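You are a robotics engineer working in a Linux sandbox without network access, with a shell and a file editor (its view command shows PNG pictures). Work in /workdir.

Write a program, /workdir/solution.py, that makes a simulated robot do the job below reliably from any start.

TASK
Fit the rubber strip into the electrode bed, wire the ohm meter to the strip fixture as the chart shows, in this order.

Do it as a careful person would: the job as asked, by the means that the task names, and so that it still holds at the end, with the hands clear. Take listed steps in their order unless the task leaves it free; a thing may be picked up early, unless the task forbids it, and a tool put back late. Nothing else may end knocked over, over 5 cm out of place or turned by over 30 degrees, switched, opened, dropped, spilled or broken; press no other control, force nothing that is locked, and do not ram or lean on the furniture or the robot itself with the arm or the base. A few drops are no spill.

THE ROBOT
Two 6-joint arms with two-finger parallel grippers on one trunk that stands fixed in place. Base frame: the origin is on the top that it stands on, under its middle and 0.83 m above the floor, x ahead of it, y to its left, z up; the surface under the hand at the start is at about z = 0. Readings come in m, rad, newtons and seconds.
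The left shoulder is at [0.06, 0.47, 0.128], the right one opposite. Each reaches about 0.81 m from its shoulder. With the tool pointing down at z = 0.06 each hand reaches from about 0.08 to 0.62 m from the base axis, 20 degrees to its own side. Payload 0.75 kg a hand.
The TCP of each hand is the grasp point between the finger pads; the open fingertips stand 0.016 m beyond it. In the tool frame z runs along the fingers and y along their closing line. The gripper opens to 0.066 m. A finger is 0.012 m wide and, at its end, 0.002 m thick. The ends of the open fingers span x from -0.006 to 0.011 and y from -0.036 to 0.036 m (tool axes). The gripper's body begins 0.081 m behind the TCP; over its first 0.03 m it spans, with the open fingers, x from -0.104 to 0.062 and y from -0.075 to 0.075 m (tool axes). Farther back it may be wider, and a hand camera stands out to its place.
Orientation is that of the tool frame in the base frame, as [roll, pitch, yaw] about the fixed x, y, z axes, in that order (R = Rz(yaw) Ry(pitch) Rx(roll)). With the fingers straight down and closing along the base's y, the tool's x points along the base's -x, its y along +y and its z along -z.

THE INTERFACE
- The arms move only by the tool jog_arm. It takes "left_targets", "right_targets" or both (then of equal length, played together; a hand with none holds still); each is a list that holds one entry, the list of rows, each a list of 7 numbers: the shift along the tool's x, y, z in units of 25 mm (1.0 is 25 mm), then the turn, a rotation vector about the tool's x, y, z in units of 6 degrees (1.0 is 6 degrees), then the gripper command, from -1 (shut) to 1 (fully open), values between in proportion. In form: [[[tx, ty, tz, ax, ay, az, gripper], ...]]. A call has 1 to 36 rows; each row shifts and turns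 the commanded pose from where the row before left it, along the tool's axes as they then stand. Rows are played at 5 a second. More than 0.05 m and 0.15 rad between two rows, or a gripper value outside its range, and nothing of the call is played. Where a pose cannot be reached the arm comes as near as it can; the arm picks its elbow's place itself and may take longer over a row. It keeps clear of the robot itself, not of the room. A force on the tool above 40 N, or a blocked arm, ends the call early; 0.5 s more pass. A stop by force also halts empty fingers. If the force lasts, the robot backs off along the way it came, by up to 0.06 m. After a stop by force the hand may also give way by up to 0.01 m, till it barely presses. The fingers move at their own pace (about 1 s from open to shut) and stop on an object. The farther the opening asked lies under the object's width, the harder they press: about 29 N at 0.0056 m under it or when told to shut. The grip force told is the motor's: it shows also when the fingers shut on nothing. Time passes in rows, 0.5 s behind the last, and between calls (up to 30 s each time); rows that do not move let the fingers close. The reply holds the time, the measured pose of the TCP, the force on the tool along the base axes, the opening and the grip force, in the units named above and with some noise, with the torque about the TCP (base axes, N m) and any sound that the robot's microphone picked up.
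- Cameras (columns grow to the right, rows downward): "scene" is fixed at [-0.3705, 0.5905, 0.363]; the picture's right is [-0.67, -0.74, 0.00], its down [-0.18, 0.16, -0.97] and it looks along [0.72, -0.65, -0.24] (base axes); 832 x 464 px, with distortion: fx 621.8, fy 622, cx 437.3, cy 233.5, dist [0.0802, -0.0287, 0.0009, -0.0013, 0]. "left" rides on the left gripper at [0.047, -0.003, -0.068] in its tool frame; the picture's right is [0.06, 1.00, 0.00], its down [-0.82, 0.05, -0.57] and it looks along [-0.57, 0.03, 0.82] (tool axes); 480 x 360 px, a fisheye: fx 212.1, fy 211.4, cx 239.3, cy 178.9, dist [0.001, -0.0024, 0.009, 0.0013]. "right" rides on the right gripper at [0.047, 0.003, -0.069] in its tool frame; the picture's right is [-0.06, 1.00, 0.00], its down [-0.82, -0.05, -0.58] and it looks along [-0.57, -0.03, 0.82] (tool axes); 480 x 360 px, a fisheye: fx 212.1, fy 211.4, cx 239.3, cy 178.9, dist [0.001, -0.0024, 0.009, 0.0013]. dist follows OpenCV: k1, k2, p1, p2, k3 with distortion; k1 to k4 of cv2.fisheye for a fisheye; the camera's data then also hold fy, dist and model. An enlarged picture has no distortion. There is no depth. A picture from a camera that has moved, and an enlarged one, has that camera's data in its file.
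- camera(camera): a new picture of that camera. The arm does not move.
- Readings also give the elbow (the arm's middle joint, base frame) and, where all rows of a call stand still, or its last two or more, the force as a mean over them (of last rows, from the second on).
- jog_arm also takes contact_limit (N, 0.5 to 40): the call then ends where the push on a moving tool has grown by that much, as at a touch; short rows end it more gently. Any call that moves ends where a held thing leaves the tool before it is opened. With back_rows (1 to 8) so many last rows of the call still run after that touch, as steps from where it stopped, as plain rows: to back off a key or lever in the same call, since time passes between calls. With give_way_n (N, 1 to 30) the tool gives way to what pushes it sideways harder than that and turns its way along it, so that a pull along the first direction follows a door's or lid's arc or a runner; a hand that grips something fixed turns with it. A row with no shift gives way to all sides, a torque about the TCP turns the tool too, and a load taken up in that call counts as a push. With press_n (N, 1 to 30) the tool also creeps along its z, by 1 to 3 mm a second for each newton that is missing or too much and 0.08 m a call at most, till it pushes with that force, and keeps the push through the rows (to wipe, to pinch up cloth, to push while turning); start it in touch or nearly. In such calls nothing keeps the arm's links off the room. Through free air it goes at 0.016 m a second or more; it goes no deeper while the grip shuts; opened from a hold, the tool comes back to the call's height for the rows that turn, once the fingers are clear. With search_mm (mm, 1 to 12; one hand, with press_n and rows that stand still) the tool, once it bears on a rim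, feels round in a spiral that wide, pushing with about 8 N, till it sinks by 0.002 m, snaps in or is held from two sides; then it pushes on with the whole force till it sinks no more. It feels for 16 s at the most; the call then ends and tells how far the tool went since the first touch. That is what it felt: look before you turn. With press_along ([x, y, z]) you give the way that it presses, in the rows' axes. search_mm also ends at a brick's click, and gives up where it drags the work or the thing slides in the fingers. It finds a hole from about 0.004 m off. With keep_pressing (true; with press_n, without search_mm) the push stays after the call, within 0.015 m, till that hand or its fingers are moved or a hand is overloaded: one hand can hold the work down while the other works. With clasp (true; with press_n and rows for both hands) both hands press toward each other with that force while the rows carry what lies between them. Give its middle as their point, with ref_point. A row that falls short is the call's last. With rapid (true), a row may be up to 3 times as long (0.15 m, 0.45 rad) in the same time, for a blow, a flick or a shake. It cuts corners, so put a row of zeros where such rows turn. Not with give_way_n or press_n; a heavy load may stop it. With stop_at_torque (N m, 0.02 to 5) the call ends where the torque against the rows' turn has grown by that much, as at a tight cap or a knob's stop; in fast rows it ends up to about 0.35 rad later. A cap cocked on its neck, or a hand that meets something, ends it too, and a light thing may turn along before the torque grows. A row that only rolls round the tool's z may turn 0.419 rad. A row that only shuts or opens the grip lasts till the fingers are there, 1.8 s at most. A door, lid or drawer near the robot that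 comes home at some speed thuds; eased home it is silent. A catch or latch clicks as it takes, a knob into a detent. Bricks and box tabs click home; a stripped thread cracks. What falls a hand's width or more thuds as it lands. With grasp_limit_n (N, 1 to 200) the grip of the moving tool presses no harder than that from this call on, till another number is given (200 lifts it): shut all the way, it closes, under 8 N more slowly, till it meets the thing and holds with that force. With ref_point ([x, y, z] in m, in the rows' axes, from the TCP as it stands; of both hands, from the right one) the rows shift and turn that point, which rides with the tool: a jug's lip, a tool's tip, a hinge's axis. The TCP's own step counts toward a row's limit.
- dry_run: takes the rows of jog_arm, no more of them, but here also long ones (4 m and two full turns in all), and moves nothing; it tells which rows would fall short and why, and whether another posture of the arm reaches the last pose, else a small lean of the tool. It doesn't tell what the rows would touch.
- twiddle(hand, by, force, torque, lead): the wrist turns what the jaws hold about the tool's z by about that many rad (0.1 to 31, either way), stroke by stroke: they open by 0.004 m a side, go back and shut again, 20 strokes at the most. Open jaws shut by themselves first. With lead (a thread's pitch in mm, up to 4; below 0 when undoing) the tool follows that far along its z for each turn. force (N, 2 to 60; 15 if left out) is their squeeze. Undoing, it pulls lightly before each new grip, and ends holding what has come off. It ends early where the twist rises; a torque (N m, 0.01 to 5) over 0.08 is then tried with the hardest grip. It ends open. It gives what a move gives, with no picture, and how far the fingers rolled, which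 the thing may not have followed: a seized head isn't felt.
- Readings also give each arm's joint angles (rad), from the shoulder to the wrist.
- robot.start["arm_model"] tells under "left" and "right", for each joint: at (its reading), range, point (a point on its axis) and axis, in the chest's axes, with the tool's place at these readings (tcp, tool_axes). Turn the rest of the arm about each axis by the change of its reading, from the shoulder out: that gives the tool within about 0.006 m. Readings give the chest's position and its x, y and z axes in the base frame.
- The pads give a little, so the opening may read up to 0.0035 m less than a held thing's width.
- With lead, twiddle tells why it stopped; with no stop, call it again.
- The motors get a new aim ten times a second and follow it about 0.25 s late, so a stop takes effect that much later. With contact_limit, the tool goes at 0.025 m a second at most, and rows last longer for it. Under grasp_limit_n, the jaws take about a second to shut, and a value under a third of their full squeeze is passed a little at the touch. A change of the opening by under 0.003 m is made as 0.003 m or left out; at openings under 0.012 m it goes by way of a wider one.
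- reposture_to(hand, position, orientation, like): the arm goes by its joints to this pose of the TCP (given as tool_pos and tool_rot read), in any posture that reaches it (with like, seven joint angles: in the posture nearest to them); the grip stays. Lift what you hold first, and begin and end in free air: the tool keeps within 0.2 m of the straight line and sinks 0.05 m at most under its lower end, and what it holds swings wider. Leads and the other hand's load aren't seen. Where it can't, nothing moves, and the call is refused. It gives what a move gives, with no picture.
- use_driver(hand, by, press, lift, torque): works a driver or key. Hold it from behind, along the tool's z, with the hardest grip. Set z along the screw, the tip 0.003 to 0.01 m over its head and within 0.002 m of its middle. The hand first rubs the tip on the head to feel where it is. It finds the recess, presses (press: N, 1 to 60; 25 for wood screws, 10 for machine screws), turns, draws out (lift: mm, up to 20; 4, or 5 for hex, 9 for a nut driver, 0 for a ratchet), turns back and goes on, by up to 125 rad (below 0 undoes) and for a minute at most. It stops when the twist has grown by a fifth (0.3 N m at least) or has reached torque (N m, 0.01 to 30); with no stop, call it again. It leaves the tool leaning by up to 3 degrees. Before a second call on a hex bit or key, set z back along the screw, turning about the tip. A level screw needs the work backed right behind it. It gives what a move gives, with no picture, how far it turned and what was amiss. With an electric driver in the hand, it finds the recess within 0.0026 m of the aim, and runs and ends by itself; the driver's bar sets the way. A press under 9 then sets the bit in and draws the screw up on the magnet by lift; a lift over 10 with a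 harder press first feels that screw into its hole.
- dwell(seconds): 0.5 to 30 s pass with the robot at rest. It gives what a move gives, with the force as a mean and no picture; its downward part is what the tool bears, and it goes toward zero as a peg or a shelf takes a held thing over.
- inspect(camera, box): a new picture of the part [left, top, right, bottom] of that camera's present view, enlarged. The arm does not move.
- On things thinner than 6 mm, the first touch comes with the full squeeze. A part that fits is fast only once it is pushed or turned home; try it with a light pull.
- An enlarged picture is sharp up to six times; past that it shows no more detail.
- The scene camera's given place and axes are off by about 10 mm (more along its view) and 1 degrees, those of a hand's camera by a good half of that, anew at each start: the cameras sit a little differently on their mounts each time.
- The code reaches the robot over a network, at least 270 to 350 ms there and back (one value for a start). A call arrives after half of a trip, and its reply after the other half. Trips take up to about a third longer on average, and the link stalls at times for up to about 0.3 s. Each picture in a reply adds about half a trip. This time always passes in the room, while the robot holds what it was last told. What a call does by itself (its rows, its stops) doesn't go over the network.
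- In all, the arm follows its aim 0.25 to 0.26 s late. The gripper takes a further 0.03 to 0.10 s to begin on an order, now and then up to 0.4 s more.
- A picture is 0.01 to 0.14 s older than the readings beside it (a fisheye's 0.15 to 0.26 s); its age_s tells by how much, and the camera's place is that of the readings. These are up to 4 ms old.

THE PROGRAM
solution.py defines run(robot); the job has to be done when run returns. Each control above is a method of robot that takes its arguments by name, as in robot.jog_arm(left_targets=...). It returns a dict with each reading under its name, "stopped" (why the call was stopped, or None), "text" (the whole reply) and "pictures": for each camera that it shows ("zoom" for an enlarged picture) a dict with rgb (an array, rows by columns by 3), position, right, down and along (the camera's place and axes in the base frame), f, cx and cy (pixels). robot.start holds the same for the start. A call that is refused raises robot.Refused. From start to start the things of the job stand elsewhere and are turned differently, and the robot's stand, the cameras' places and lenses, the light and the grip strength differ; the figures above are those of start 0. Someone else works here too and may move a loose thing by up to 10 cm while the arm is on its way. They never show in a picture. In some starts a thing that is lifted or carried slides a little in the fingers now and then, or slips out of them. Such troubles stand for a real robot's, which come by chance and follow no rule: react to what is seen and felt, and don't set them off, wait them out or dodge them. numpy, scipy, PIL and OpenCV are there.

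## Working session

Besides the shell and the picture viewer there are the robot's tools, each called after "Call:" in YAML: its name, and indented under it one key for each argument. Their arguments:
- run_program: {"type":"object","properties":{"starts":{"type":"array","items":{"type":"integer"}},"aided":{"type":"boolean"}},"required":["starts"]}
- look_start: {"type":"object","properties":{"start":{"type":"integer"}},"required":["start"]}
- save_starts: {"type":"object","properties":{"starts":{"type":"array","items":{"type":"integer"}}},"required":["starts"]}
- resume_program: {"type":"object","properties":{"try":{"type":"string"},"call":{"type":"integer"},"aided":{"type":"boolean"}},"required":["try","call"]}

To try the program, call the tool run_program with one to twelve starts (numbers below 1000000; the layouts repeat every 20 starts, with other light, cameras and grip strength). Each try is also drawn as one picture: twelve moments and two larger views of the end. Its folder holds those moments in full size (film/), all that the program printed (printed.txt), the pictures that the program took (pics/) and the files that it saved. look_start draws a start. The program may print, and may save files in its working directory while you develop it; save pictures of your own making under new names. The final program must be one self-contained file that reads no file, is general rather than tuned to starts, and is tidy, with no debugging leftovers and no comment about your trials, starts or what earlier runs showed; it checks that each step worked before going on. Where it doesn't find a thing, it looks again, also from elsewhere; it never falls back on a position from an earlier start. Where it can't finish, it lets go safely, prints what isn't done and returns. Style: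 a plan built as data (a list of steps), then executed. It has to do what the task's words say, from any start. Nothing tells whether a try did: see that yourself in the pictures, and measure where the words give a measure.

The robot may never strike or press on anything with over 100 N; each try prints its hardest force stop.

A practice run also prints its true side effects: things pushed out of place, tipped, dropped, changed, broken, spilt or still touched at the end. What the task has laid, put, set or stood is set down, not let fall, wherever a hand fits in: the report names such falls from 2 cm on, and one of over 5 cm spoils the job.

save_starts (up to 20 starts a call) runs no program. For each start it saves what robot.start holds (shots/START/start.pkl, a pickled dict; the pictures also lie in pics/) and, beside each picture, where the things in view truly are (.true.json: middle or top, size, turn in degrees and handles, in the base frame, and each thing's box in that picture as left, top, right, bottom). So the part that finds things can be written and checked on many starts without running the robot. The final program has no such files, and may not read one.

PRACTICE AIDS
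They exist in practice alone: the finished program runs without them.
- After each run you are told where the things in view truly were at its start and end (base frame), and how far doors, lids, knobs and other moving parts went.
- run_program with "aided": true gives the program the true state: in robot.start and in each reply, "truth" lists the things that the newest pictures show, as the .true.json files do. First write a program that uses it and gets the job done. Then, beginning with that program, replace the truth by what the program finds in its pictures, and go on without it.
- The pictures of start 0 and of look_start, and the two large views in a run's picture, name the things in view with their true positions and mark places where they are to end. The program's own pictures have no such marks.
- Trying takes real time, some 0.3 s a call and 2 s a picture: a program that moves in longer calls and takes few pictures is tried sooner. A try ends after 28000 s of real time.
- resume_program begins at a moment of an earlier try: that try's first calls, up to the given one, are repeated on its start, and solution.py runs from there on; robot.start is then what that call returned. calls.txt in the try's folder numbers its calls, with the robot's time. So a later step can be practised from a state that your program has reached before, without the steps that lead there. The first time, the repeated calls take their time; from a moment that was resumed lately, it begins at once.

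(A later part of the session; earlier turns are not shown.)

Call:
run_program:
  starts: [19,2,5,14]
  aided: true

```text
start 19: the program ran to its end; ended at 163 s after 96 calls; force stops 0; side effects: none; picture: runs/017_start19/film.png
truly, at the start (base frame, m): rubber strip middle [0.357, -0.181, 0.019], turned -105.0 degrees; electrode bed top [0.337, 0.04, 0.067], turned -90.0 degrees; blue lead middle [0.109, 0.077, 0.011]; blue plug middle [0.126, 0.315, 0.014], turned -4.0 degrees; blue plug middle [0.092, -0.162, 0.014], turned -4.0 degrees; red lead middle [0.141, 0.074, 0.011]; red plug middle [0.158, 0.313, 0.014], turned -4.0 degrees; red plug middle [0.124, -0.164, 0.014], turned -4.0 degrees; green lead middle [0.173, 0.072, 0.011]; green plug middle [0.19, 0.31, 0.014], turned -4.0 degrees; green plug middle [0.156, -0.166, 0.014], turned -4.0 degrees; black lead middle [0.205, 0.07, 0.011]; black plug middle [0.222, 0.308, 0.014], turned -4.0 degrees; black plug middle [0.188, -0.169, 0.014], turned -4.0 degrees; yellow lead middle [0.237, 0.067, 0.011]; yellow plug middle [0.254, 0.306, 0.014], turned -4.0 degrees
truly, at the end (base frame, m): rubber strip middle [0.336, 0.041, 0.07], turned -90.0 degrees; electrode bed top [0.337, 0.04, 0.067], turned -90.0 degrees; blue lead middle [0.109, 0.077, 0.011]; blue plug middle [0.126, 0.315, 0.014], turned -4.0 degrees; blue plug middle [0.092, -0.162, 0.014], turned -4.0 degrees; red lead middle [0.141, 0.074, 0.011]; red plug middle [0.158, 0.313, 0.014], turned -4.0 degrees; red plug middle [0.124, -0.164, 0.014], turned -4.0 degrees; green lead middle [0.173, 0.072, 0.011]; green plug middle [0.19, 0.31, 0.014], turned -4.0 degrees; green plug middle [0.156, -0.166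, 0.014], turned -4.0 degrees; black lead middle [0.205, 0.07, 0.011]; black plug middle [0.222, 0.308, 0.014], turned -4.0 degrees; black plug middle [0.188, -0.169, 0.014], turned -4.0 degrees; yellow lead middle [0.237, 0.067, 0.011]; yellow plug middle [0.254, 0.306, 0.014], turned -4.0 degrees
Starting over: not right home: strip
Starting over: there is no room for the right hand
Starting over: there is no room for the right hand
Starting over: there is no room for the right hand
Starting over: there is no room for the right hand
Starting over: there is no room for the right hand
Starting over: there is no room for the right hand
Starting over: there is no room for the right hand
Starting over: there is no room for the right hand
Starting over: there is no room for the right hand
Giving up: there is no room for the right hand. Not done: fit the strip into the electrode bed; look over the leads; wire FORCE + to A with the red lead; wire SENSE + to B with the yellow lead; wire GUARD to E with the green lead; wire SENSE - to C with the blue lead; wire FORCE - to D with the black lead

start 2: the program ran to its end; ended at 228 s after 150 calls; force stops 0; side effects: none; picture: runs/017_start2/film.png
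truly, at the start (base frame, m): rubber strip middle [0.401, -0.288, 0.019], turned -85.0 degrees; electrode bed top [0.387, -0.11, 0.067], turned -90.0 degrees; blue lead middle [0.145, 0.021, 0.011]; blue plug middle [0.11, 0.257, 0.014], turned 8.0 degrees; blue plug middle [0.18, -0.215, 0.014], turned 8.0 degrees; red lead middle [0.177, 0.026, 0.011]; red plug middle [0.141, 0.262, 0.014], turned 8.0 degrees; red plug middle [0.212, -0.211, 0.014], turned 8.0 degrees; green lead middle [0.208, 0.03, 0.011]; green plug middle [0.173, 0.267, 0.014], turned 8.0 degrees; green plug middle [0.243, -0.206, 0.014], turned 8.0 degrees; black lead middle [0.24, 0.035, 0.011]; black plug middle [0.205, 0.271, 0.014], turned 8.0 degrees; black plug middle [0.275, -0.201, 0.014], turned 8.0 degrees; yellow lead middle [0.271, 0.04, 0.011]; yellow plug middle [0.236, 0.276, 0.014], turned 8.0 degrees
truly, at the end (base frame, m): rubber strip middle [0.387, -0.109, 0.07], turned -90.0 degrees; electrode bed top [0.387, -0.11, 0.067], turned -90.0 degrees; blue lead middle [0.137, 0.021, 0.011]; blue plug middle [0.11, 0.258, 0.014], turned 8.0 degrees; blue plug middle [0.18, -0.214, 0.014], turned 12.0 degrees; red lead middle [0.222, 0.062, 0.019]; red plug middle [0.341, 0.174, 0.032], turned -90.0 degrees; red plug middle [0.341, -0.046, 0.032], turned 91.0 degrees; green lead middle [0.208, 0.03, 0.011]; green plug middle [0.173, 0.267, 0.014], turned 8.0 degrees; green plug middle [0.243, -0.206, 0.014], turned 8.0 degrees; black lead middle [0.24, 0.035, 0.011]; black plug middle [0.205, 0.271, 0.014], turned 8.0 degrees; black plug middle [0.275, -0.201, 0.014], turned 8.0 degrees; yellow lead middle [0.271, 0.04, 0.011]; yellow plug middle [0.236, 0.276, 0.014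], turned 8.0 degrees
Starting over: not right home: strip
Starting over: there is no room for the right hand
Starting over: there is no room for the right hand
Starting over: there is no room for the right hand
Starting over: there is no room for the right hand
Starting over: there is no room for the right hand
Starting over: there is no room for the right hand
Starting over: there is no room for the right hand
Starting over: there is no room for the right hand
Starting over: there is no room for the right hand
Giving up: there is no room for the right hand. Not done: wire FORCE + to A with the red lead; wire SENSE + to B with the yellow lead; wire GUARD to E with the green lead; wire SENSE - to C with the blue lead; wire FORCE - to D with the black lead

start 5: the program ran to its end; ended at 187 s after 98 calls; force stops 0; side effects: none; picture: runs/017_start5/film.png
truly, at the start (base frame, m): rubber strip middle [0.396, -0.38, 0.019], turned -99.0 degrees; electrode bed top [0.387, -0.16, 0.067], turned -90.0 degrees; blue lead middle [0.159, 0.027, 0.011]; blue plug middle [0.172, 0.266, 0.014], turned -3.0 degrees; blue plug middle [0.146, -0.211, 0.014], turned -3.0 degrees; red lead middle [0.191, 0.025, 0.011]; red plug middle [0.204, 0.264, 0.014], turned -3.0 degrees; red plug middle [0.177, -0.213, 0.014], turned -3.0 degrees; green lead middle [0.223, 0.024, 0.011]; green plug middle [0.236, 0.262, 0.014], turned -3.0 degrees; green plug middle [0.209, -0.215, 0.014], turned -3.0 degrees; black lead middle [0.255, 0.022, 0.011]; black plug middle [0.268, 0.26, 0.014], turned -3.0 degrees; black plug middle [0.241, -0.217, 0.014], turned -3.0 degrees; yellow lead middle [0.287, 0.02, 0.011]; yellow plug middle [0.3, 0.259, 0.014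], turned -3.0 degrees
truly, at the end (base frame, m): rubber strip middle [0.387, -0.159, 0.07], turned -90.0 degrees; electrode bed top [0.387, -0.16, 0.067], turned -90.0 degrees; blue lead middle [0.157, 0.027, 0.011]; blue plug middle [0.172, 0.266, 0.014], turned -3.0 degrees; blue plug middle [0.146, -0.211, 0.014], turned -3.0 degrees; red lead middle [0.229, 0.021, 0.018]; red plug middle [0.351, 0.133, 0.032], turned -94.0 degrees; red plug middle [0.341, -0.096, 0.032], turned 90.0 degrees; green lead middle [0.223, 0.024, 0.011]; green plug middle [0.236, 0.262, 0.014], turned -3.0 degrees; green plug middle [0.209, -0.215, 0.014], turned -3.0 degrees; black lead middle [0.255, 0.022, 0.011]; black plug middle [0.268, 0.26, 0.014], turned -3.0 degrees; black plug middle [0.241, -0.217, 0.014], turned -3.0 degrees; yellow lead middle [0.287, 0.02, 0.011]; yellow plug middle [0.3, 0.259, 0.014], turned -3.0 degrees
Starting over: not right home: strip
Starting over: there is no room for the right hand
Starting over: there is no room for the right hand
Starting over: there is no room for the right hand
Starting over: there is no room for the right hand
Starting over: there is no room for the right hand
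Starting over: there is no room for the right hand
Starting over: there is no room for the right hand
Starting over: there is no room for the right hand
Starting over: there is no room for the right hand
Giving up: there is no room for the right hand. Not done: wire FORCE + to A with the red lead; wire SENSE + to B with the yellow lead; wire GUARD to E with the green lead; wire SENSE - to C with the blue lead; wire FORCE - to D with the black lead

start 14: the program ran to its end; ended at 301 s after 155 calls; force stops 5, the hardest at 46 N; side effects: none; picture: runs/017_start14/film.png
truly, at the start (base frame, m): rubber strip middle [0.359, -0.191, 0.019], turned -98.0 degrees; electrode bed top [0.337, -0.01, 0.067], turned -90.0 degrees; blue lead middle [0.116, -0.005, 0.011]; blue plug middle [0.109, 0.234, 0.014], turned 2.0 degrees; blue plug middle [0.123, -0.244, 0.014], turned 2.0 degrees; red lead middle [0.148, -0.004, 0.011]; red plug middle [0.141, 0.235, 0.014], turned 2.0 degrees; red plug middle [0.155, -0.243, 0.014], turned 2.0 degrees; green lead middle [0.18, -0.003, 0.011]; green plug middle [0.173, 0.236, 0.014], turned 2.0 degrees; green plug middle [0.187, -0.242, 0.014], turned 2.0 degrees; black lead middle [0.212, -0.002, 0.011]; black plug middle [0.205, 0.237, 0.014], turned 2.0 degrees; black plug middle [0.219, -0.241, 0.014], turned 2.0 degrees; yellow lead middle [0.244, -0.001, 0.011]; yellow plug middle [0.237, 0.238, 0.014], turned 2.0 degrees
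truly, at the end (base frame, m): rubber strip middle [0.336, -0.009, 0.07], turned -90.0 degrees; electrode bed top [0.337, -0.01, 0.067], turned -90.0 degrees; blue lead middle [0.116, -0.005, 0.011]; blue plug middle [0.109, 0.234, 0.014], turned 2.0 degrees; blue plug middle [0.123, -0.244, 0.014], turned 2.0 degrees; red lead middle [0.148, -0.004, 0.011]; red plug middle [0.141, 0.235, 0.014], turned 2.0 degrees; red plug middle [0.155, -0.243, 0.014], turned 2.0 degrees; green lead middle [0.18, -0.003, 0.011]; green plug middle [0.173, 0.236, 0.014], turned 2.0 degrees; green plug middle [0.187, -0.242, 0.014], turned 2.0 degrees; black lead middle [0.212, -0.002, 0.011]; black plug middle [0.205, 0.237, 0.014], turned 2.0 degrees; black plug middle [0.219, -0.241, 0.014], turned 2.0 degrees; yellow lead middle [0.244, -0.001, 0.011]; yellow plug middle [0.237, 0.238, 0.014], turned 2.0 degrees
Starting over: not right home: strip
Starting over: the strip isn't where it was
Starting over: stopped in row 1 (right hand): the force on the tool passed its limit at 41 N (the readings are from after the stop); the commanded pose is now the measured one
Starting over: the strip isn't where it was
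Starting over: the strip isn't in the fingers
Starting over: stopped in row 1 (right hand): the force on the tool passed its limit at 46 N (the readings are from after the stop); the commanded pose is now the measured one
Starting over: stopped in row 8 (right hand): the force on the tool passed its limit at 42 N (the readings are from after the stop); the commanded pose is now the measured one
Starting over: stopped in row 1 (right hand): the force on the tool passed its limit at 46 N (the readings are from after the stop); the commanded pose is now the measured one
Starting over: stopped in row 9 (right hand): the force on the tool passed its limit at 42 N (the readings are from after the stop); the commanded pose is now the measured one
Starting over: the strip isn't in the fingers
Giving up: there is no room for the right hand. Not done: fit the strip into the electrode bed; look over the leads; wire FORCE + to A with the red lead; wire SENSE + to B with the yellow lead; wire GUARD to E with the green lead; wire SENSE - to C with the blue lead; wire FORCE - to D with the black lead
```

```bash
cd /workdir && ls && wc -l p*.py
```

```text
__pycache__
ba0.py
bak
build.sh
cal.py
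cal2.py
cal3.py
dbg.py
dev.py
edge.py
exp_stroke.py
fing.py
kin.py
main.py
mont.py
p1_geom.py
p2_vision.py
p3_shapes.py
p4_things.py
p5_arm.py
p6_job.py
pics
runs
shots
solution.py
start0
t_find.py
t_front.py
t_hand.py
t_plug.py
t_reach.py
t_reach2.py
t_reach3.py
t_stiff.py
t_strip.py
t_strip2.py
v
   94 p1_geom.py
  166 p2_vision.py
  108 p3_shapes.py
  105 p4_things.py
  325 p5_arm.py
  591 p6_job.py
 1389 total
```

```bash
cd /workdir && cat p1_geom.py p2*.py
```

```text
"""Fit the rubber strip into the electrode bed, then wire the ohm meter to the fixture.

The arms' readings are several degrees off, so each arm first calibrates itself on the two boxes. From
then on every thing is placed by fitting its edges to pictures of the hand cameras.
"""
from copy import copy
from itertools import product

import cv2
import numpy as np
from scipy.spatial.transform import Rotation

MM = 0.001
DEG = np.pi / 180
X, Y, Z = np.eye(3)


class Trouble(Exception):
    """A step did not work out."""


# ---------------------------------------------------------------- poses (4 x 4)

def turn(vector):
    return cv2.Rodrigues(np.asarray(vector, float))[0]


def turn_vector(matrix):
    return Rotation.from_matrix(matrix).as_rotvec()


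def pose(place=(0, 0, 0), axes=np.eye(3)):
    T = np.eye(4)
    T[:3, :3], T[:3, 3] = axes, place
    return T


def squared(axes):
    u, _, v = np.linalg.svd(axes)
    return u @ v


def inv(T):
    return pose(-T[:3, :3].T @ T[:3, 3], T[:3, :3].T)


def apply(T, points):
    return np.asarray(points, float) @ T[:3, :3].T + T[:3, 3]


def step_pose(v):
    """The pose of a small step [shift, turn]."""
    return pose(v[:3], turn(v[3:]))


def step_between(A, B):
    D = inv(A) @ B
    return np.r_[D[:3, 3], turn_vector(D[:3, :3])]


def level(place, yaw=0.0):
    return pose(place, turn(Z * yaw))


def yaw_of(T):
    return np.arctan2(T[1, 0], T[0, 0])


def wrap(angle):
    return (angle + np.pi) % (2 * np.pi) - np.pi


def shifted(T, by):
    return pose(T[:3, 3] + by, T[:3, :3])


def raised(T, height):
    return shifted(T, Z * max(0.0, height - T[2, 3]))


def hand_pose(place, yaw=0.0, tilt=0.0, roll=0.0):
    """Fingers down and camera looking along yaw; tilt swings the fingers forward."""
    return pose(place, turn(Z * yaw) @ turn(X * roll) @ turn(-Y * tilt) @ np.diag([-1.0, 1.0, -1.0]))


def unit(v):
    return v / np.maximum(np.linalg.norm(v, axis=-1, keepdims=True), 1e-12)


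def spread(shift_mm, turn_deg):
    """Covariance of a pose from its standard deviations."""
    return np.diag(np.r_[np.ones(3) * shift_mm * MM, np.ones(3) * turn_deg * DEG] ** 2)


# ---------------------------------------------------------------- pictures and edge fitting

class Picture:
    """A hand camera's picture; `eye` is the camera's calibrated pose, `veil` hides the fingers."""

    def __init__(self, data):
        self.data = data
        self.rgb = data["rgb"].astype(np.float32)
        self.height, self.width = self.rgb.shape[:2]
        axes = np.array([data["right"], data["down"], data["along"]]).T
        self.read_eye = pose(data["position"], squared(axes))
        self.eye = self.read_eye
        self.joints = None
        self.veil = []

    def project(self, points):
        """Pixels of points given in the camera's frame."""
        d = self.data
        x, y, z = points[..., 0], points[..., 1], points[..., 2]
        if d.get("model") == "fisheye":
            r = np.hypot(x, y) + 1e-12
            t = np.arctan2(r, z)
            scale = t * np.polyval(np.r_[d["dist"][::-1], 1], t * t) / r
        else:
            scale = 1 / np.maximum(z, 1e-4)
        return np.stack([d["cx"] + d["f"] * x * scale, d["cy"] + d.get("fy", d["f"]) * y * scale], -1)

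    def shows(self, points, margin=0.01):
        """Which points (camera frame) lie in the picture and clear of the fingers."""
        uv, rays = self.project(points), unit(points)
        inside = (uv > 2).all(-1) & (uv < [self.width - 3, self.height - 3]).all(-1) & (rays[..., 2] > 0.45)
        for planes in self.veil:
            inside &= (rays @ planes.T).max(-1) > margin
        return inside

    def hiding(self, bodies):
        """The picture less what lies behind some convex bodies, each given by its corners."""
        rest = copy(self)
        for body in bodies:
            points = apply(inv(self.eye), body)
            hull = points[cv2.convexHull(np.float32(points[:, :2] / points[:, 2:]), returnPoints=False)[:, 0]]
            normals = unit(np.cross(hull, np.roll(hull, 1, 0)))
            rest.veil = [*rest.veil, -normals * np.sign(normals @ hull.mean(0))[:, None]]
        return rest

    def flatten(self, plane, size, grain):
        """The picture laid onto the xy plane of a pose, centred on it, and where that is in view."""
        u, v = np.meshgrid(*[(np.arange(int(s / grain)) - int(s / grain) // 2) * grain for s in size])
        points = apply(inv(self.eye) @ plane, np.dstack([u, v, 0 * u]))
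        return sample(self.rgb, self.project(points)), self.shows(points)


def sample(image, uv):
    uv = np.asarray(uv, np.float32)
    return cv2.remap(image, uv[..., 0], uv[..., 1], cv2.INTER_LINEAR, borderMode=cv2.BORDER_REPLICATE)


def blur(image, sigma):
    return cv2.GaussianBlur(image, (0, 0), sigma)


# An edge sample is a row [point, tangent, side, sign]: with sign 1 the picture's tone rises toward
# side, with -1 it falls, with 0 it may do either.

def line(a, b, side, sign, count, trim=0.1):
    a, b = np.asarray(a, float), np.asarray(b, float)
    points = a + np.linspace(trim, 1 - trim, count)[:, None] * (b - a)
    return np.c_[points, np.tile(np.r_[unit(b - a), side, sign], (count, 1))]


def ring(centre, radius, sign, count):
    """A circle round the x axis."""
    a = np.arange(count) * 2 * np.pi / count
    out = np.c_[0 * a, np.cos(a), np.sin(a)]
    return np.c_[centre + radius * out, np.cross(X, out), out, np.full(count, sign)]


def edge_pixels(picture, T, edges):
    """Where the samples fall in the picture, and their normals there."""
    points = apply(T, edges[:, :3])
    uv = picture.project(points)
    along = unit(picture.project(points + 1e-4 * edges[:, 3:6] @ T[:3, :3].T) - uv)
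    side = picture.project(points + 1e-4 * edges[:, 6:9] @ T[:3, :3].T) - uv
    normal = along[:, ::-1] * [-1, 1]
    return uv, normal * np.sign((normal * side).sum(1))[:, None]


def edges_in_view(picture, shape, T):
    edges = shape(inv(T)[:3, 3])
    return edges[picture.shows(apply(T, edges[:, :3]))]


def seek_edges(tone, uv, normal, sign, reach, least):
    """For each sample, the strongest step of tone along its normal: its offset, and whether there is one."""
    offsets = np.arange(-reach - 1.5, reach + 1.51, 0.5)
    across = uv[:, None] + normal[:, None] * offsets[:, None]
    along = (normal[:, ::-1] * [-1, 1])[:, None]
    profile = np.mean([sample(tone, across + k * along) for k in (-2, -1, 0, 1, 2)], 0)
    slope = profile[:, 2:] - profile[:, :-2]
    slope = np.where(sign[:, None] == 0, np.abs(slope), slope * sign[:, None])
    k = slope[:, 1:-1].argmax(1) + 1
    before, peak, after = (slope[np.arange(len(k)), k + j] for j in (-1, 0, 1))
    found = (peak > least) & (peak >= before) & (peak >= after)
    fine = 0.25 * (before - after) / np.minimum(before - 2 * peak + after, -1e-6)
    return offsets[k + 1] + np.clip(fine, -0.5, 0.5), found


def search_pose(picture, tone, shape, T, cov, cap=6.0):
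    """The pose near T at which the shape's edges lie best on the picture's, from coarse to fine."""
    edges = edges_in_view(picture, shape, T)
    if len(edges) < 8:
        return T
    edges = edges[::1 + len(edges) // 200]
    uv, normal = edge_pixels(picture, T, edges)
    random = np.random.default_rng(0)
    root = np.linalg.cholesky(cov)
    seeds, width = np.zeros((1, 6)), None
    for count, scale in ((5000, 1.0), (2500, 0.3), (1200, 0.1)):
        draws = seeds[random.integers(len(seeds), size=count)] + scale * random.normal(size=(count, 6))
        draws[:len(seeds)] = seeds
        steps = draws @ root.T
        points = edges[:, :3] @ Rotation.from_rotvec(steps[:, 3:]).as_matrix().transpose(0, 2, 1)
        moved = picture.project(apply(T, points + steps[:, None, :3]))
        width = width or np.median(np.abs(((moved - uv) * normal).sum(-1)))
        sigma = np.clip(0.3 * width * scale, 1.0, 8.0)
        soft = blur(tone, sigma)
        slope = (sample(soft, moved + normal * sigma / 2) - sample(soft, moved - normal * sigma / 2))
        slope = np.where(edges[:, 9] == 0, np.abs(slope), slope * edges[:, 9])
        score = np.tanh(slope / cap).mean(1) - 0.004 * (draws ** 2).sum(1)
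        seeds = draws[np.argsort(-score)[:12]]
    return T @ step_pose(root @ seeds[0])


class Fit:
    """A shape's pose in the camera's frame, its covariance, and the share of its edges that were met."""

    def __init__(self, T, cov, share, count):
        self.T, self.cov, self.share, self.count = T, cov, share, count


def fit_shape(picture, tone, shape, expected, cov, start=None, least=2.0, reaches=(6, 4, 3, 2, 2)):
    """Fit a shape, expected at a pose with that covariance, to the steps of tone in a picture."""
    T = search_pose(picture, tone, shape, expected if start is None else start, cov)
    tone, prior = blur(tone, 0.8), np.linalg.inv(cov)
    for reach in reaches:
        edges = edges_in_view(picture, shape, T)
        if len(edges) < 8:
            return Fit(T, cov, 0.0, 0)
        uv, normal = edge_pixels(picture, T, edges)
        offset, found = seek_edges(tone, uv, normal, edges[:, 9], reach, least)
        target = uv + normal * offset[:, None]
        for _ in range(4):
            points = apply(T, edges[:, :3])
            uv = picture.project(points)
            miss = ((uv - target) * normal).sum(1)
            pull = np.stack([((picture.project(points + 1e-6 * a) - uv) * normal).sum(1) / 1e-6
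                             for a in T[:3, :3].T], 1)
            rows = np.c_[pull, np.cross(edges[:, :3], pull)]
            weight = found / (1 + (miss / (0.35 * reach)) ** 2) / 1.2 ** 2
            information = rows.T @ (rows * weight[:, None]) + prior
            gradient = rows.T @ (weight * miss) + prior @ step_between(expected, T)
            T = T @ step_pose(-np.linalg.solve(information, gradient))
    met = found & (np.abs(miss) < 1.3)
    return Fit(T, np.linalg.inv(information), met.mean(), int(met.sum()))
```

```bash
cd /workdir && cat p3_shapes.py p4_things.py
```

```text
# ---------------------------------------------------------------- shapes
# A shape is a function from the camera's place, in the thing's frame, to the edge samples seen from there.

# A finger's outline for shut jaws (tool frame): far flank, far and near corner of its end, near flank.
FINGER = np.array([[-9.2, 2.0, -4.9], [-1.7, -0.1, 15.3], [8.5, 0.0, 15.5], [10.7, 8.6, 1.3]]) * MM

# A box's frame lies on the table under the middle of its front; x points into it.
BOX_SIZE = {"fixture": np.array([119.2, 93.9, 56.1]) * MM, "meter": np.array([119.0, 93.9, 92.5]) * MM}
SOCKETS = {"fixture": ["A", "B", "C", "D", "E"],
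           "meter": ["FORCE +", "SENSE +", "GUARD", "SENSE -", "FORCE -"]}
SOCKET_PLACES = np.array([[0, 64 - 32 * k, 30] for k in range(5)]) * MM
SOCKET_RINGS = ((8.5 * MM, 1, 24), (4.25 * MM, -1, 12), (2.4 * MM, 1, 8))
BED = np.array([35.7, 0, 71.4]) * MM  # the middle of the bed, level with the top of its brackets


def finger_outline(opening, side):
    return (FINGER + Y * opening / 2) * [1, side, 1]


def fingers_shape(opening):
    parts = []
    for side in (1, -1):
        flank, far, near, back = finger_outline(opening, side)
        parts += [line(far, flank, -side * Y, 1, 16), line(far, near, -side * Y, 1, 10, 0.15),
                  line(near, back, Z + side * Y / 2, 1, 16)]
    return lambda eye: np.vstack(parts)


def bracket_edges():
    parts = []
    for end in (1, -1):
        def at(x, y):
            return BED + np.array([x, end * y, 0]) * MM
        parts += [line(at(-15, 55), at(15, 55), Y, 0, 12), line(at(-11, 51), at(11, 51), -end * Y, -1, 8)]
        for f in (1, -1):
            parts += [line(at(15 * f, 30), at(15 * f, 55), X, 0, 10),
                      line(at(11 * f, 30), at(11 * f, 51), -f * X, -1, 8),
                      line(at(11 * f, 30), at(15 * f, 30), Y, 0, 3, 0.3)]
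    return np.vstack(parts)


def box_shape(name, density=1):
    depth, half, height = BOX_SIZE[name]
    front = [ring(place, radius, sign, count * density)
             for place in SOCKET_PLACES for radius, sign, count in SOCKET_RINGS]
    front += [line([0, -half, 0], [0, half, 0], Z, 1, 24 * density)]
    top = [line([0, -half, height], [0, half, height], Z, 0, 16 * density)]
    for s in (1, -1):
        front += [line([0, s * half, 0], [0, s * half, height], -s * Y, 1, 10)]
        top += [line([0, s * half, height], [depth, s * half, height], Y, 0, 12)]
    if name == "fixture":
        top += [bracket_edges()]

    def shape(eye):
        return np.vstack(top + front if unit(eye - SOCKET_PLACES[2])[0] < -0.25 else top)
    return shape


def socket_shape(place):
    edges = np.vstack([ring(place, radius, sign, 2 * count) for radius, sign, count in SOCKET_RINGS])
    return lambda eye: edges


def whiteness(rgb):
    return rgb.min(-1)


def sockets_template(grain):
    """The row of sockets of either box, as its whiteness looks from straight ahead."""
    y, z = np.meshgrid(np.arange(-54, 55) * grain, np.arange(-9, 10) * grain)
    radius = np.min([np.hypot(y - place[1], z) for place in SOCKET_PLACES], 0)
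    dark = (radius < 8.5 * MM) & ((radius > 4.25 * MM) | (radius < 2.4 * MM))
    return blur(1 - dark.astype(np.float32), 1.0)


def find_box(picture, name):
    """Search a whole picture for a box by its row of sockets; gives its pose in the camera's frame, or None."""
    grain = 1.5 * MM
    template = sockets_template(grain)
    origin = picture.eye[:3, 3]
    sight = np.array([0.2, 0, SOCKET_PLACES[2, 2] - origin[2]])
    guesses = []
    for scale in 1.05 ** np.arange(-9, 8):
        for roll in np.arange(-9, 10, 3) * DEG:
            plane = pose(origin + scale * sight, turn(X * roll) @ np.array([-Y, -Z, X]).T)
            flat, seen = picture.flatten(plane, (0.6, 0.24), grain)
            match = cv2.matchTemplate(blur(whiteness(flat), 0.8) * seen, template, cv2.TM_CCOEFF_NORMED)
            for _ in range(2):
                _, score, _, corner = cv2.minMaxLoc(match)
                match[:, max(0, corner[0] - 90):corner[0] + 90] = 0
                pixel = np.add(corner, np.array(template.shape[::-1]) // 2) - np.array(seen.shape[::-1]) // 2
                T = plane @ pose(np.r_[pixel * grain, 0], np.array([Z, -X, -Y]).T) @ pose(-SOCKET_PLACES[2])
                if score > 0.45 and box_kind(picture, T) == name:
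                    guesses.append((score, inv(picture.eye) @ T))
    fits = [fit_shape(picture, whiteness(picture.rgb), box_shape(name), T, spread(6, 4))
            for _, T in sorted(guesses, key=lambda guess: -guess[0])[:4]]
    best = max(fits, key=lambda fit: fit.count, default=None)
    return best.T if best and best.share > 0.6 and best.count > 150 else None


def box_kind(picture, T):
    """The meter's sockets are coloured, the fixture's are grey."""
    rims = np.array([ring(place, 6.4 * MM, 0, 12)[:, :3] for place in SOCKET_PLACES[:4]])
    colours = sample(picture.rgb, picture.project(apply(inv(picture.eye) @ T, rims))).mean(1)
    shares = colours / (colours.sum(1, keepdims=True) + 1)
    return "meter" if shares.std(0).max() > 0.035 else "fixture"


# ---------------------------------------------------------------- loose things

def solid_outline(parts, eye, spacing, hiders=()):
    """Edge samples round convex parts, each a cloud of corners, as seen from eye; the tone falls outward."""
    ahead = unit(parts[0].mean(0) - eye)
    across = unit(np.cross(ahead, Y if abs(ahead[1]) < 0.7 else X))
    axes = np.array([across, np.cross(ahead, across), ahead])

    def flat(points):
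        seen = (points - eye) @ axes.T
        return (1000 * seen[:, :2] / seen[:, 2:]).astype(np.float32)

    hulls = [part[cv2.convexHull(flat(part), returnPoints=False)[:, 0]] for part in [*parts, *hiders]]
    rows = []
    for hull in hulls[:len(parts)]:
        loop = np.vstack([hull, hull[:1]])
        way = np.r_[0, np.cumsum(np.linalg.norm(np.diff(flat(loop), axis=0), axis=1))]
        at = np.arange(0, way[-1], 1000 * spacing / np.linalg.norm(hull.mean(0) - eye))
        k = np.searchsorted(way, at, side="right") - 1
        points = loop[k] + ((at - way[k]) / (way[k + 1] - way[k]))[:, None] * (loop[k + 1] - loop[k])
        tangent = unit(loop[k + 1] - loop[k])
        out = unit(np.cross(tangent, points - eye))
        out *= np.sign((out * (points - hull.mean(0))).sum(1))[:, None]
        others = [flat(other) for other in hulls if other is not hull]
        free = [all(cv2.pointPolygonTest(other, (float(u), float(v)), True) < -3 for other in others)
                for u, v in flat(points)]
        rows.append(np.c_[points, tangent, out, -np.ones(len(k))][free])
    return np.vstack(rows)


def corners(low, high, rounding=0.0):
    signs = np.array(list(product((-1, 1), repeat=3)))
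    ball = unit(np.array([v for v in product(range(3), repeat=3) if max(v) == 2], float))
    middle, half = np.add(low, high) / 2, np.subtract(high, low) / 2
    return np.unique((middle + signs[:, None] * (half - rounding + rounding * ball)).reshape(-1, 3), axis=0)


def cone(*ends):
    return np.vstack([ring(X * x, radius, 0, 24)[:, :3] for x, radius in ends])


# A plug's frame lies at the root of its pin; x points along the pin.
PIN = 18 * MM
PLUG_BODY = corners([-30, -6, -6], [0, 6, 6], 2) * MM
PLUG_RELIEF = cone((-30, 4.5), (-40, 3)) * MM
PLUG_CORD = cone((-40, 2.5), (-60, 3.5)) * MM
PLUG_PIN = cone((0, 2.5), (18, 2.5)) * MM

# For each colour of lead: its hue in degrees, and the mix of red, green and blue that sets it off from grey.
COLOURS = {"red": (0, [1, -0.5, -0.5]), "yellow": (47, [0.5, 0.5, -1]), "green": (135, [-0.5, 1, -0.5]),
           "blue": (220, [-0.5, -0.5, 1]), "black": (None, [-0.5, -0.5, -0.5])}

# A template is a list of (x from, x to, |y| from, |y| to, weight), in mm: the weighted means that make its score.
PLUG_TEMPLATE = [(-27, -3, 3, 5.5, 0.8), (-48, -30, 0, 2, 0.2), (-30, 0, 11, 15, -0.5), (6, 16, 0, 8, -0.6),
                 (-52, -43, 5, 11, -0.4)]
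STRIP_TEMPLATE = [(-47, 47, 0, 8, 1.0), (-50, 50, 15, 21, -0.7), (-63, -55, 0, 10, -0.3), (55, 63, 0, 10, -0.3)]

# The strip's frame lies in its middle; x runs along it.
STRIP = corners([-50, -10, -3], [50, 10, 3]) * MM


def strip_shape(eye, width):
    return solid_outline([STRIP * [1, width / np.ptp(STRIP[:, 1]), 1]], eye, 1.5 * MM)


def plug_shape(eye):
    return solid_outline([PLUG_BODY, PLUG_RELIEF], eye, 0.7 * MM, [PLUG_CORD])


def tone_of(picture, colour):
    return picture.rgb @ np.float32(COLOURS[colour][1])


def likeness(rgb, colour, grain):
    """How much each pixel of a flattened picture looks like this colour, from 0 to 1."""
    hue, saturation, value = cv2.split(cv2.cvtColor(rgb, cv2.COLOR_RGB2HSV))
    if colour == "black":
        around = cv2.medianBlur(value.astype(np.uint8), 2 * int(0.03 / grain) + 1) + 1.0
        return np.clip((1 - value / around) / 0.4, 0, 1) * np.clip((0.5 - saturation) / 0.15, 0, 1)
    off = np.abs((hue - COLOURS[colour][0] + 180) % 360 - 180)
    return np.clip((24 - off) / 8, 0, 1) * np.clip((saturation - 0.3) / 0.2, 0, 1) * (value > 30)


def find_flat(picture, colour, template, middle, size, least, grain=1.5 * MM):
    """Things of this colour and outline that lie level round a place: (score, pose), the best first."""
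    flat, seen = picture.flatten(pose(middle), size, grain)
    like = np.where(seen, likeness(flat, colour, grain), 0.25).astype(np.float32)
    half = int(np.abs(np.array(template)[:, :4]).max() * MM / grain) + 3
    u, v = np.meshgrid(*[np.arange(-half, half + 1) * grain / MM] * 2)
    yaws, scores = np.arange(0, 360, 6) * DEG, []
    for yaw in yaws:
        x, y = u * np.cos(yaw) + v * np.sin(yaw), np.abs(v * np.cos(yaw) - u * np.sin(yaw))
        zones = [np.clip(np.min([x - x0, x1 - x, y - y0 if y0 else y1 - y, y1 - y], 0) + 0.5, 0, 1)
                 for x0, x1, y0, y1, _ in template]
        kernel = sum(zone * row[4] / zone.sum() for zone, row in zip(zones, template))
        scores.append(cv2.filter2D(like, -1, kernel.astype(np.float32), borderType=cv2.BORDER_CONSTANT))
    best, which, found = np.max(scores, 0), np.argmax(scores, 0), []
    while best.max() > least and len(found) < 4:
        _, score, _, peak = cv2.minMaxLoc(best)
        place = np.r_[(peak - np.array(best.shape[::-1]) // 2) * grain, 0] + middle
        found.append((score, level(place, yaws[which[peak[::-1]]])))
        cv2.circle(best, peak, int(0.02 / grain), 0, -1)
    return found
```

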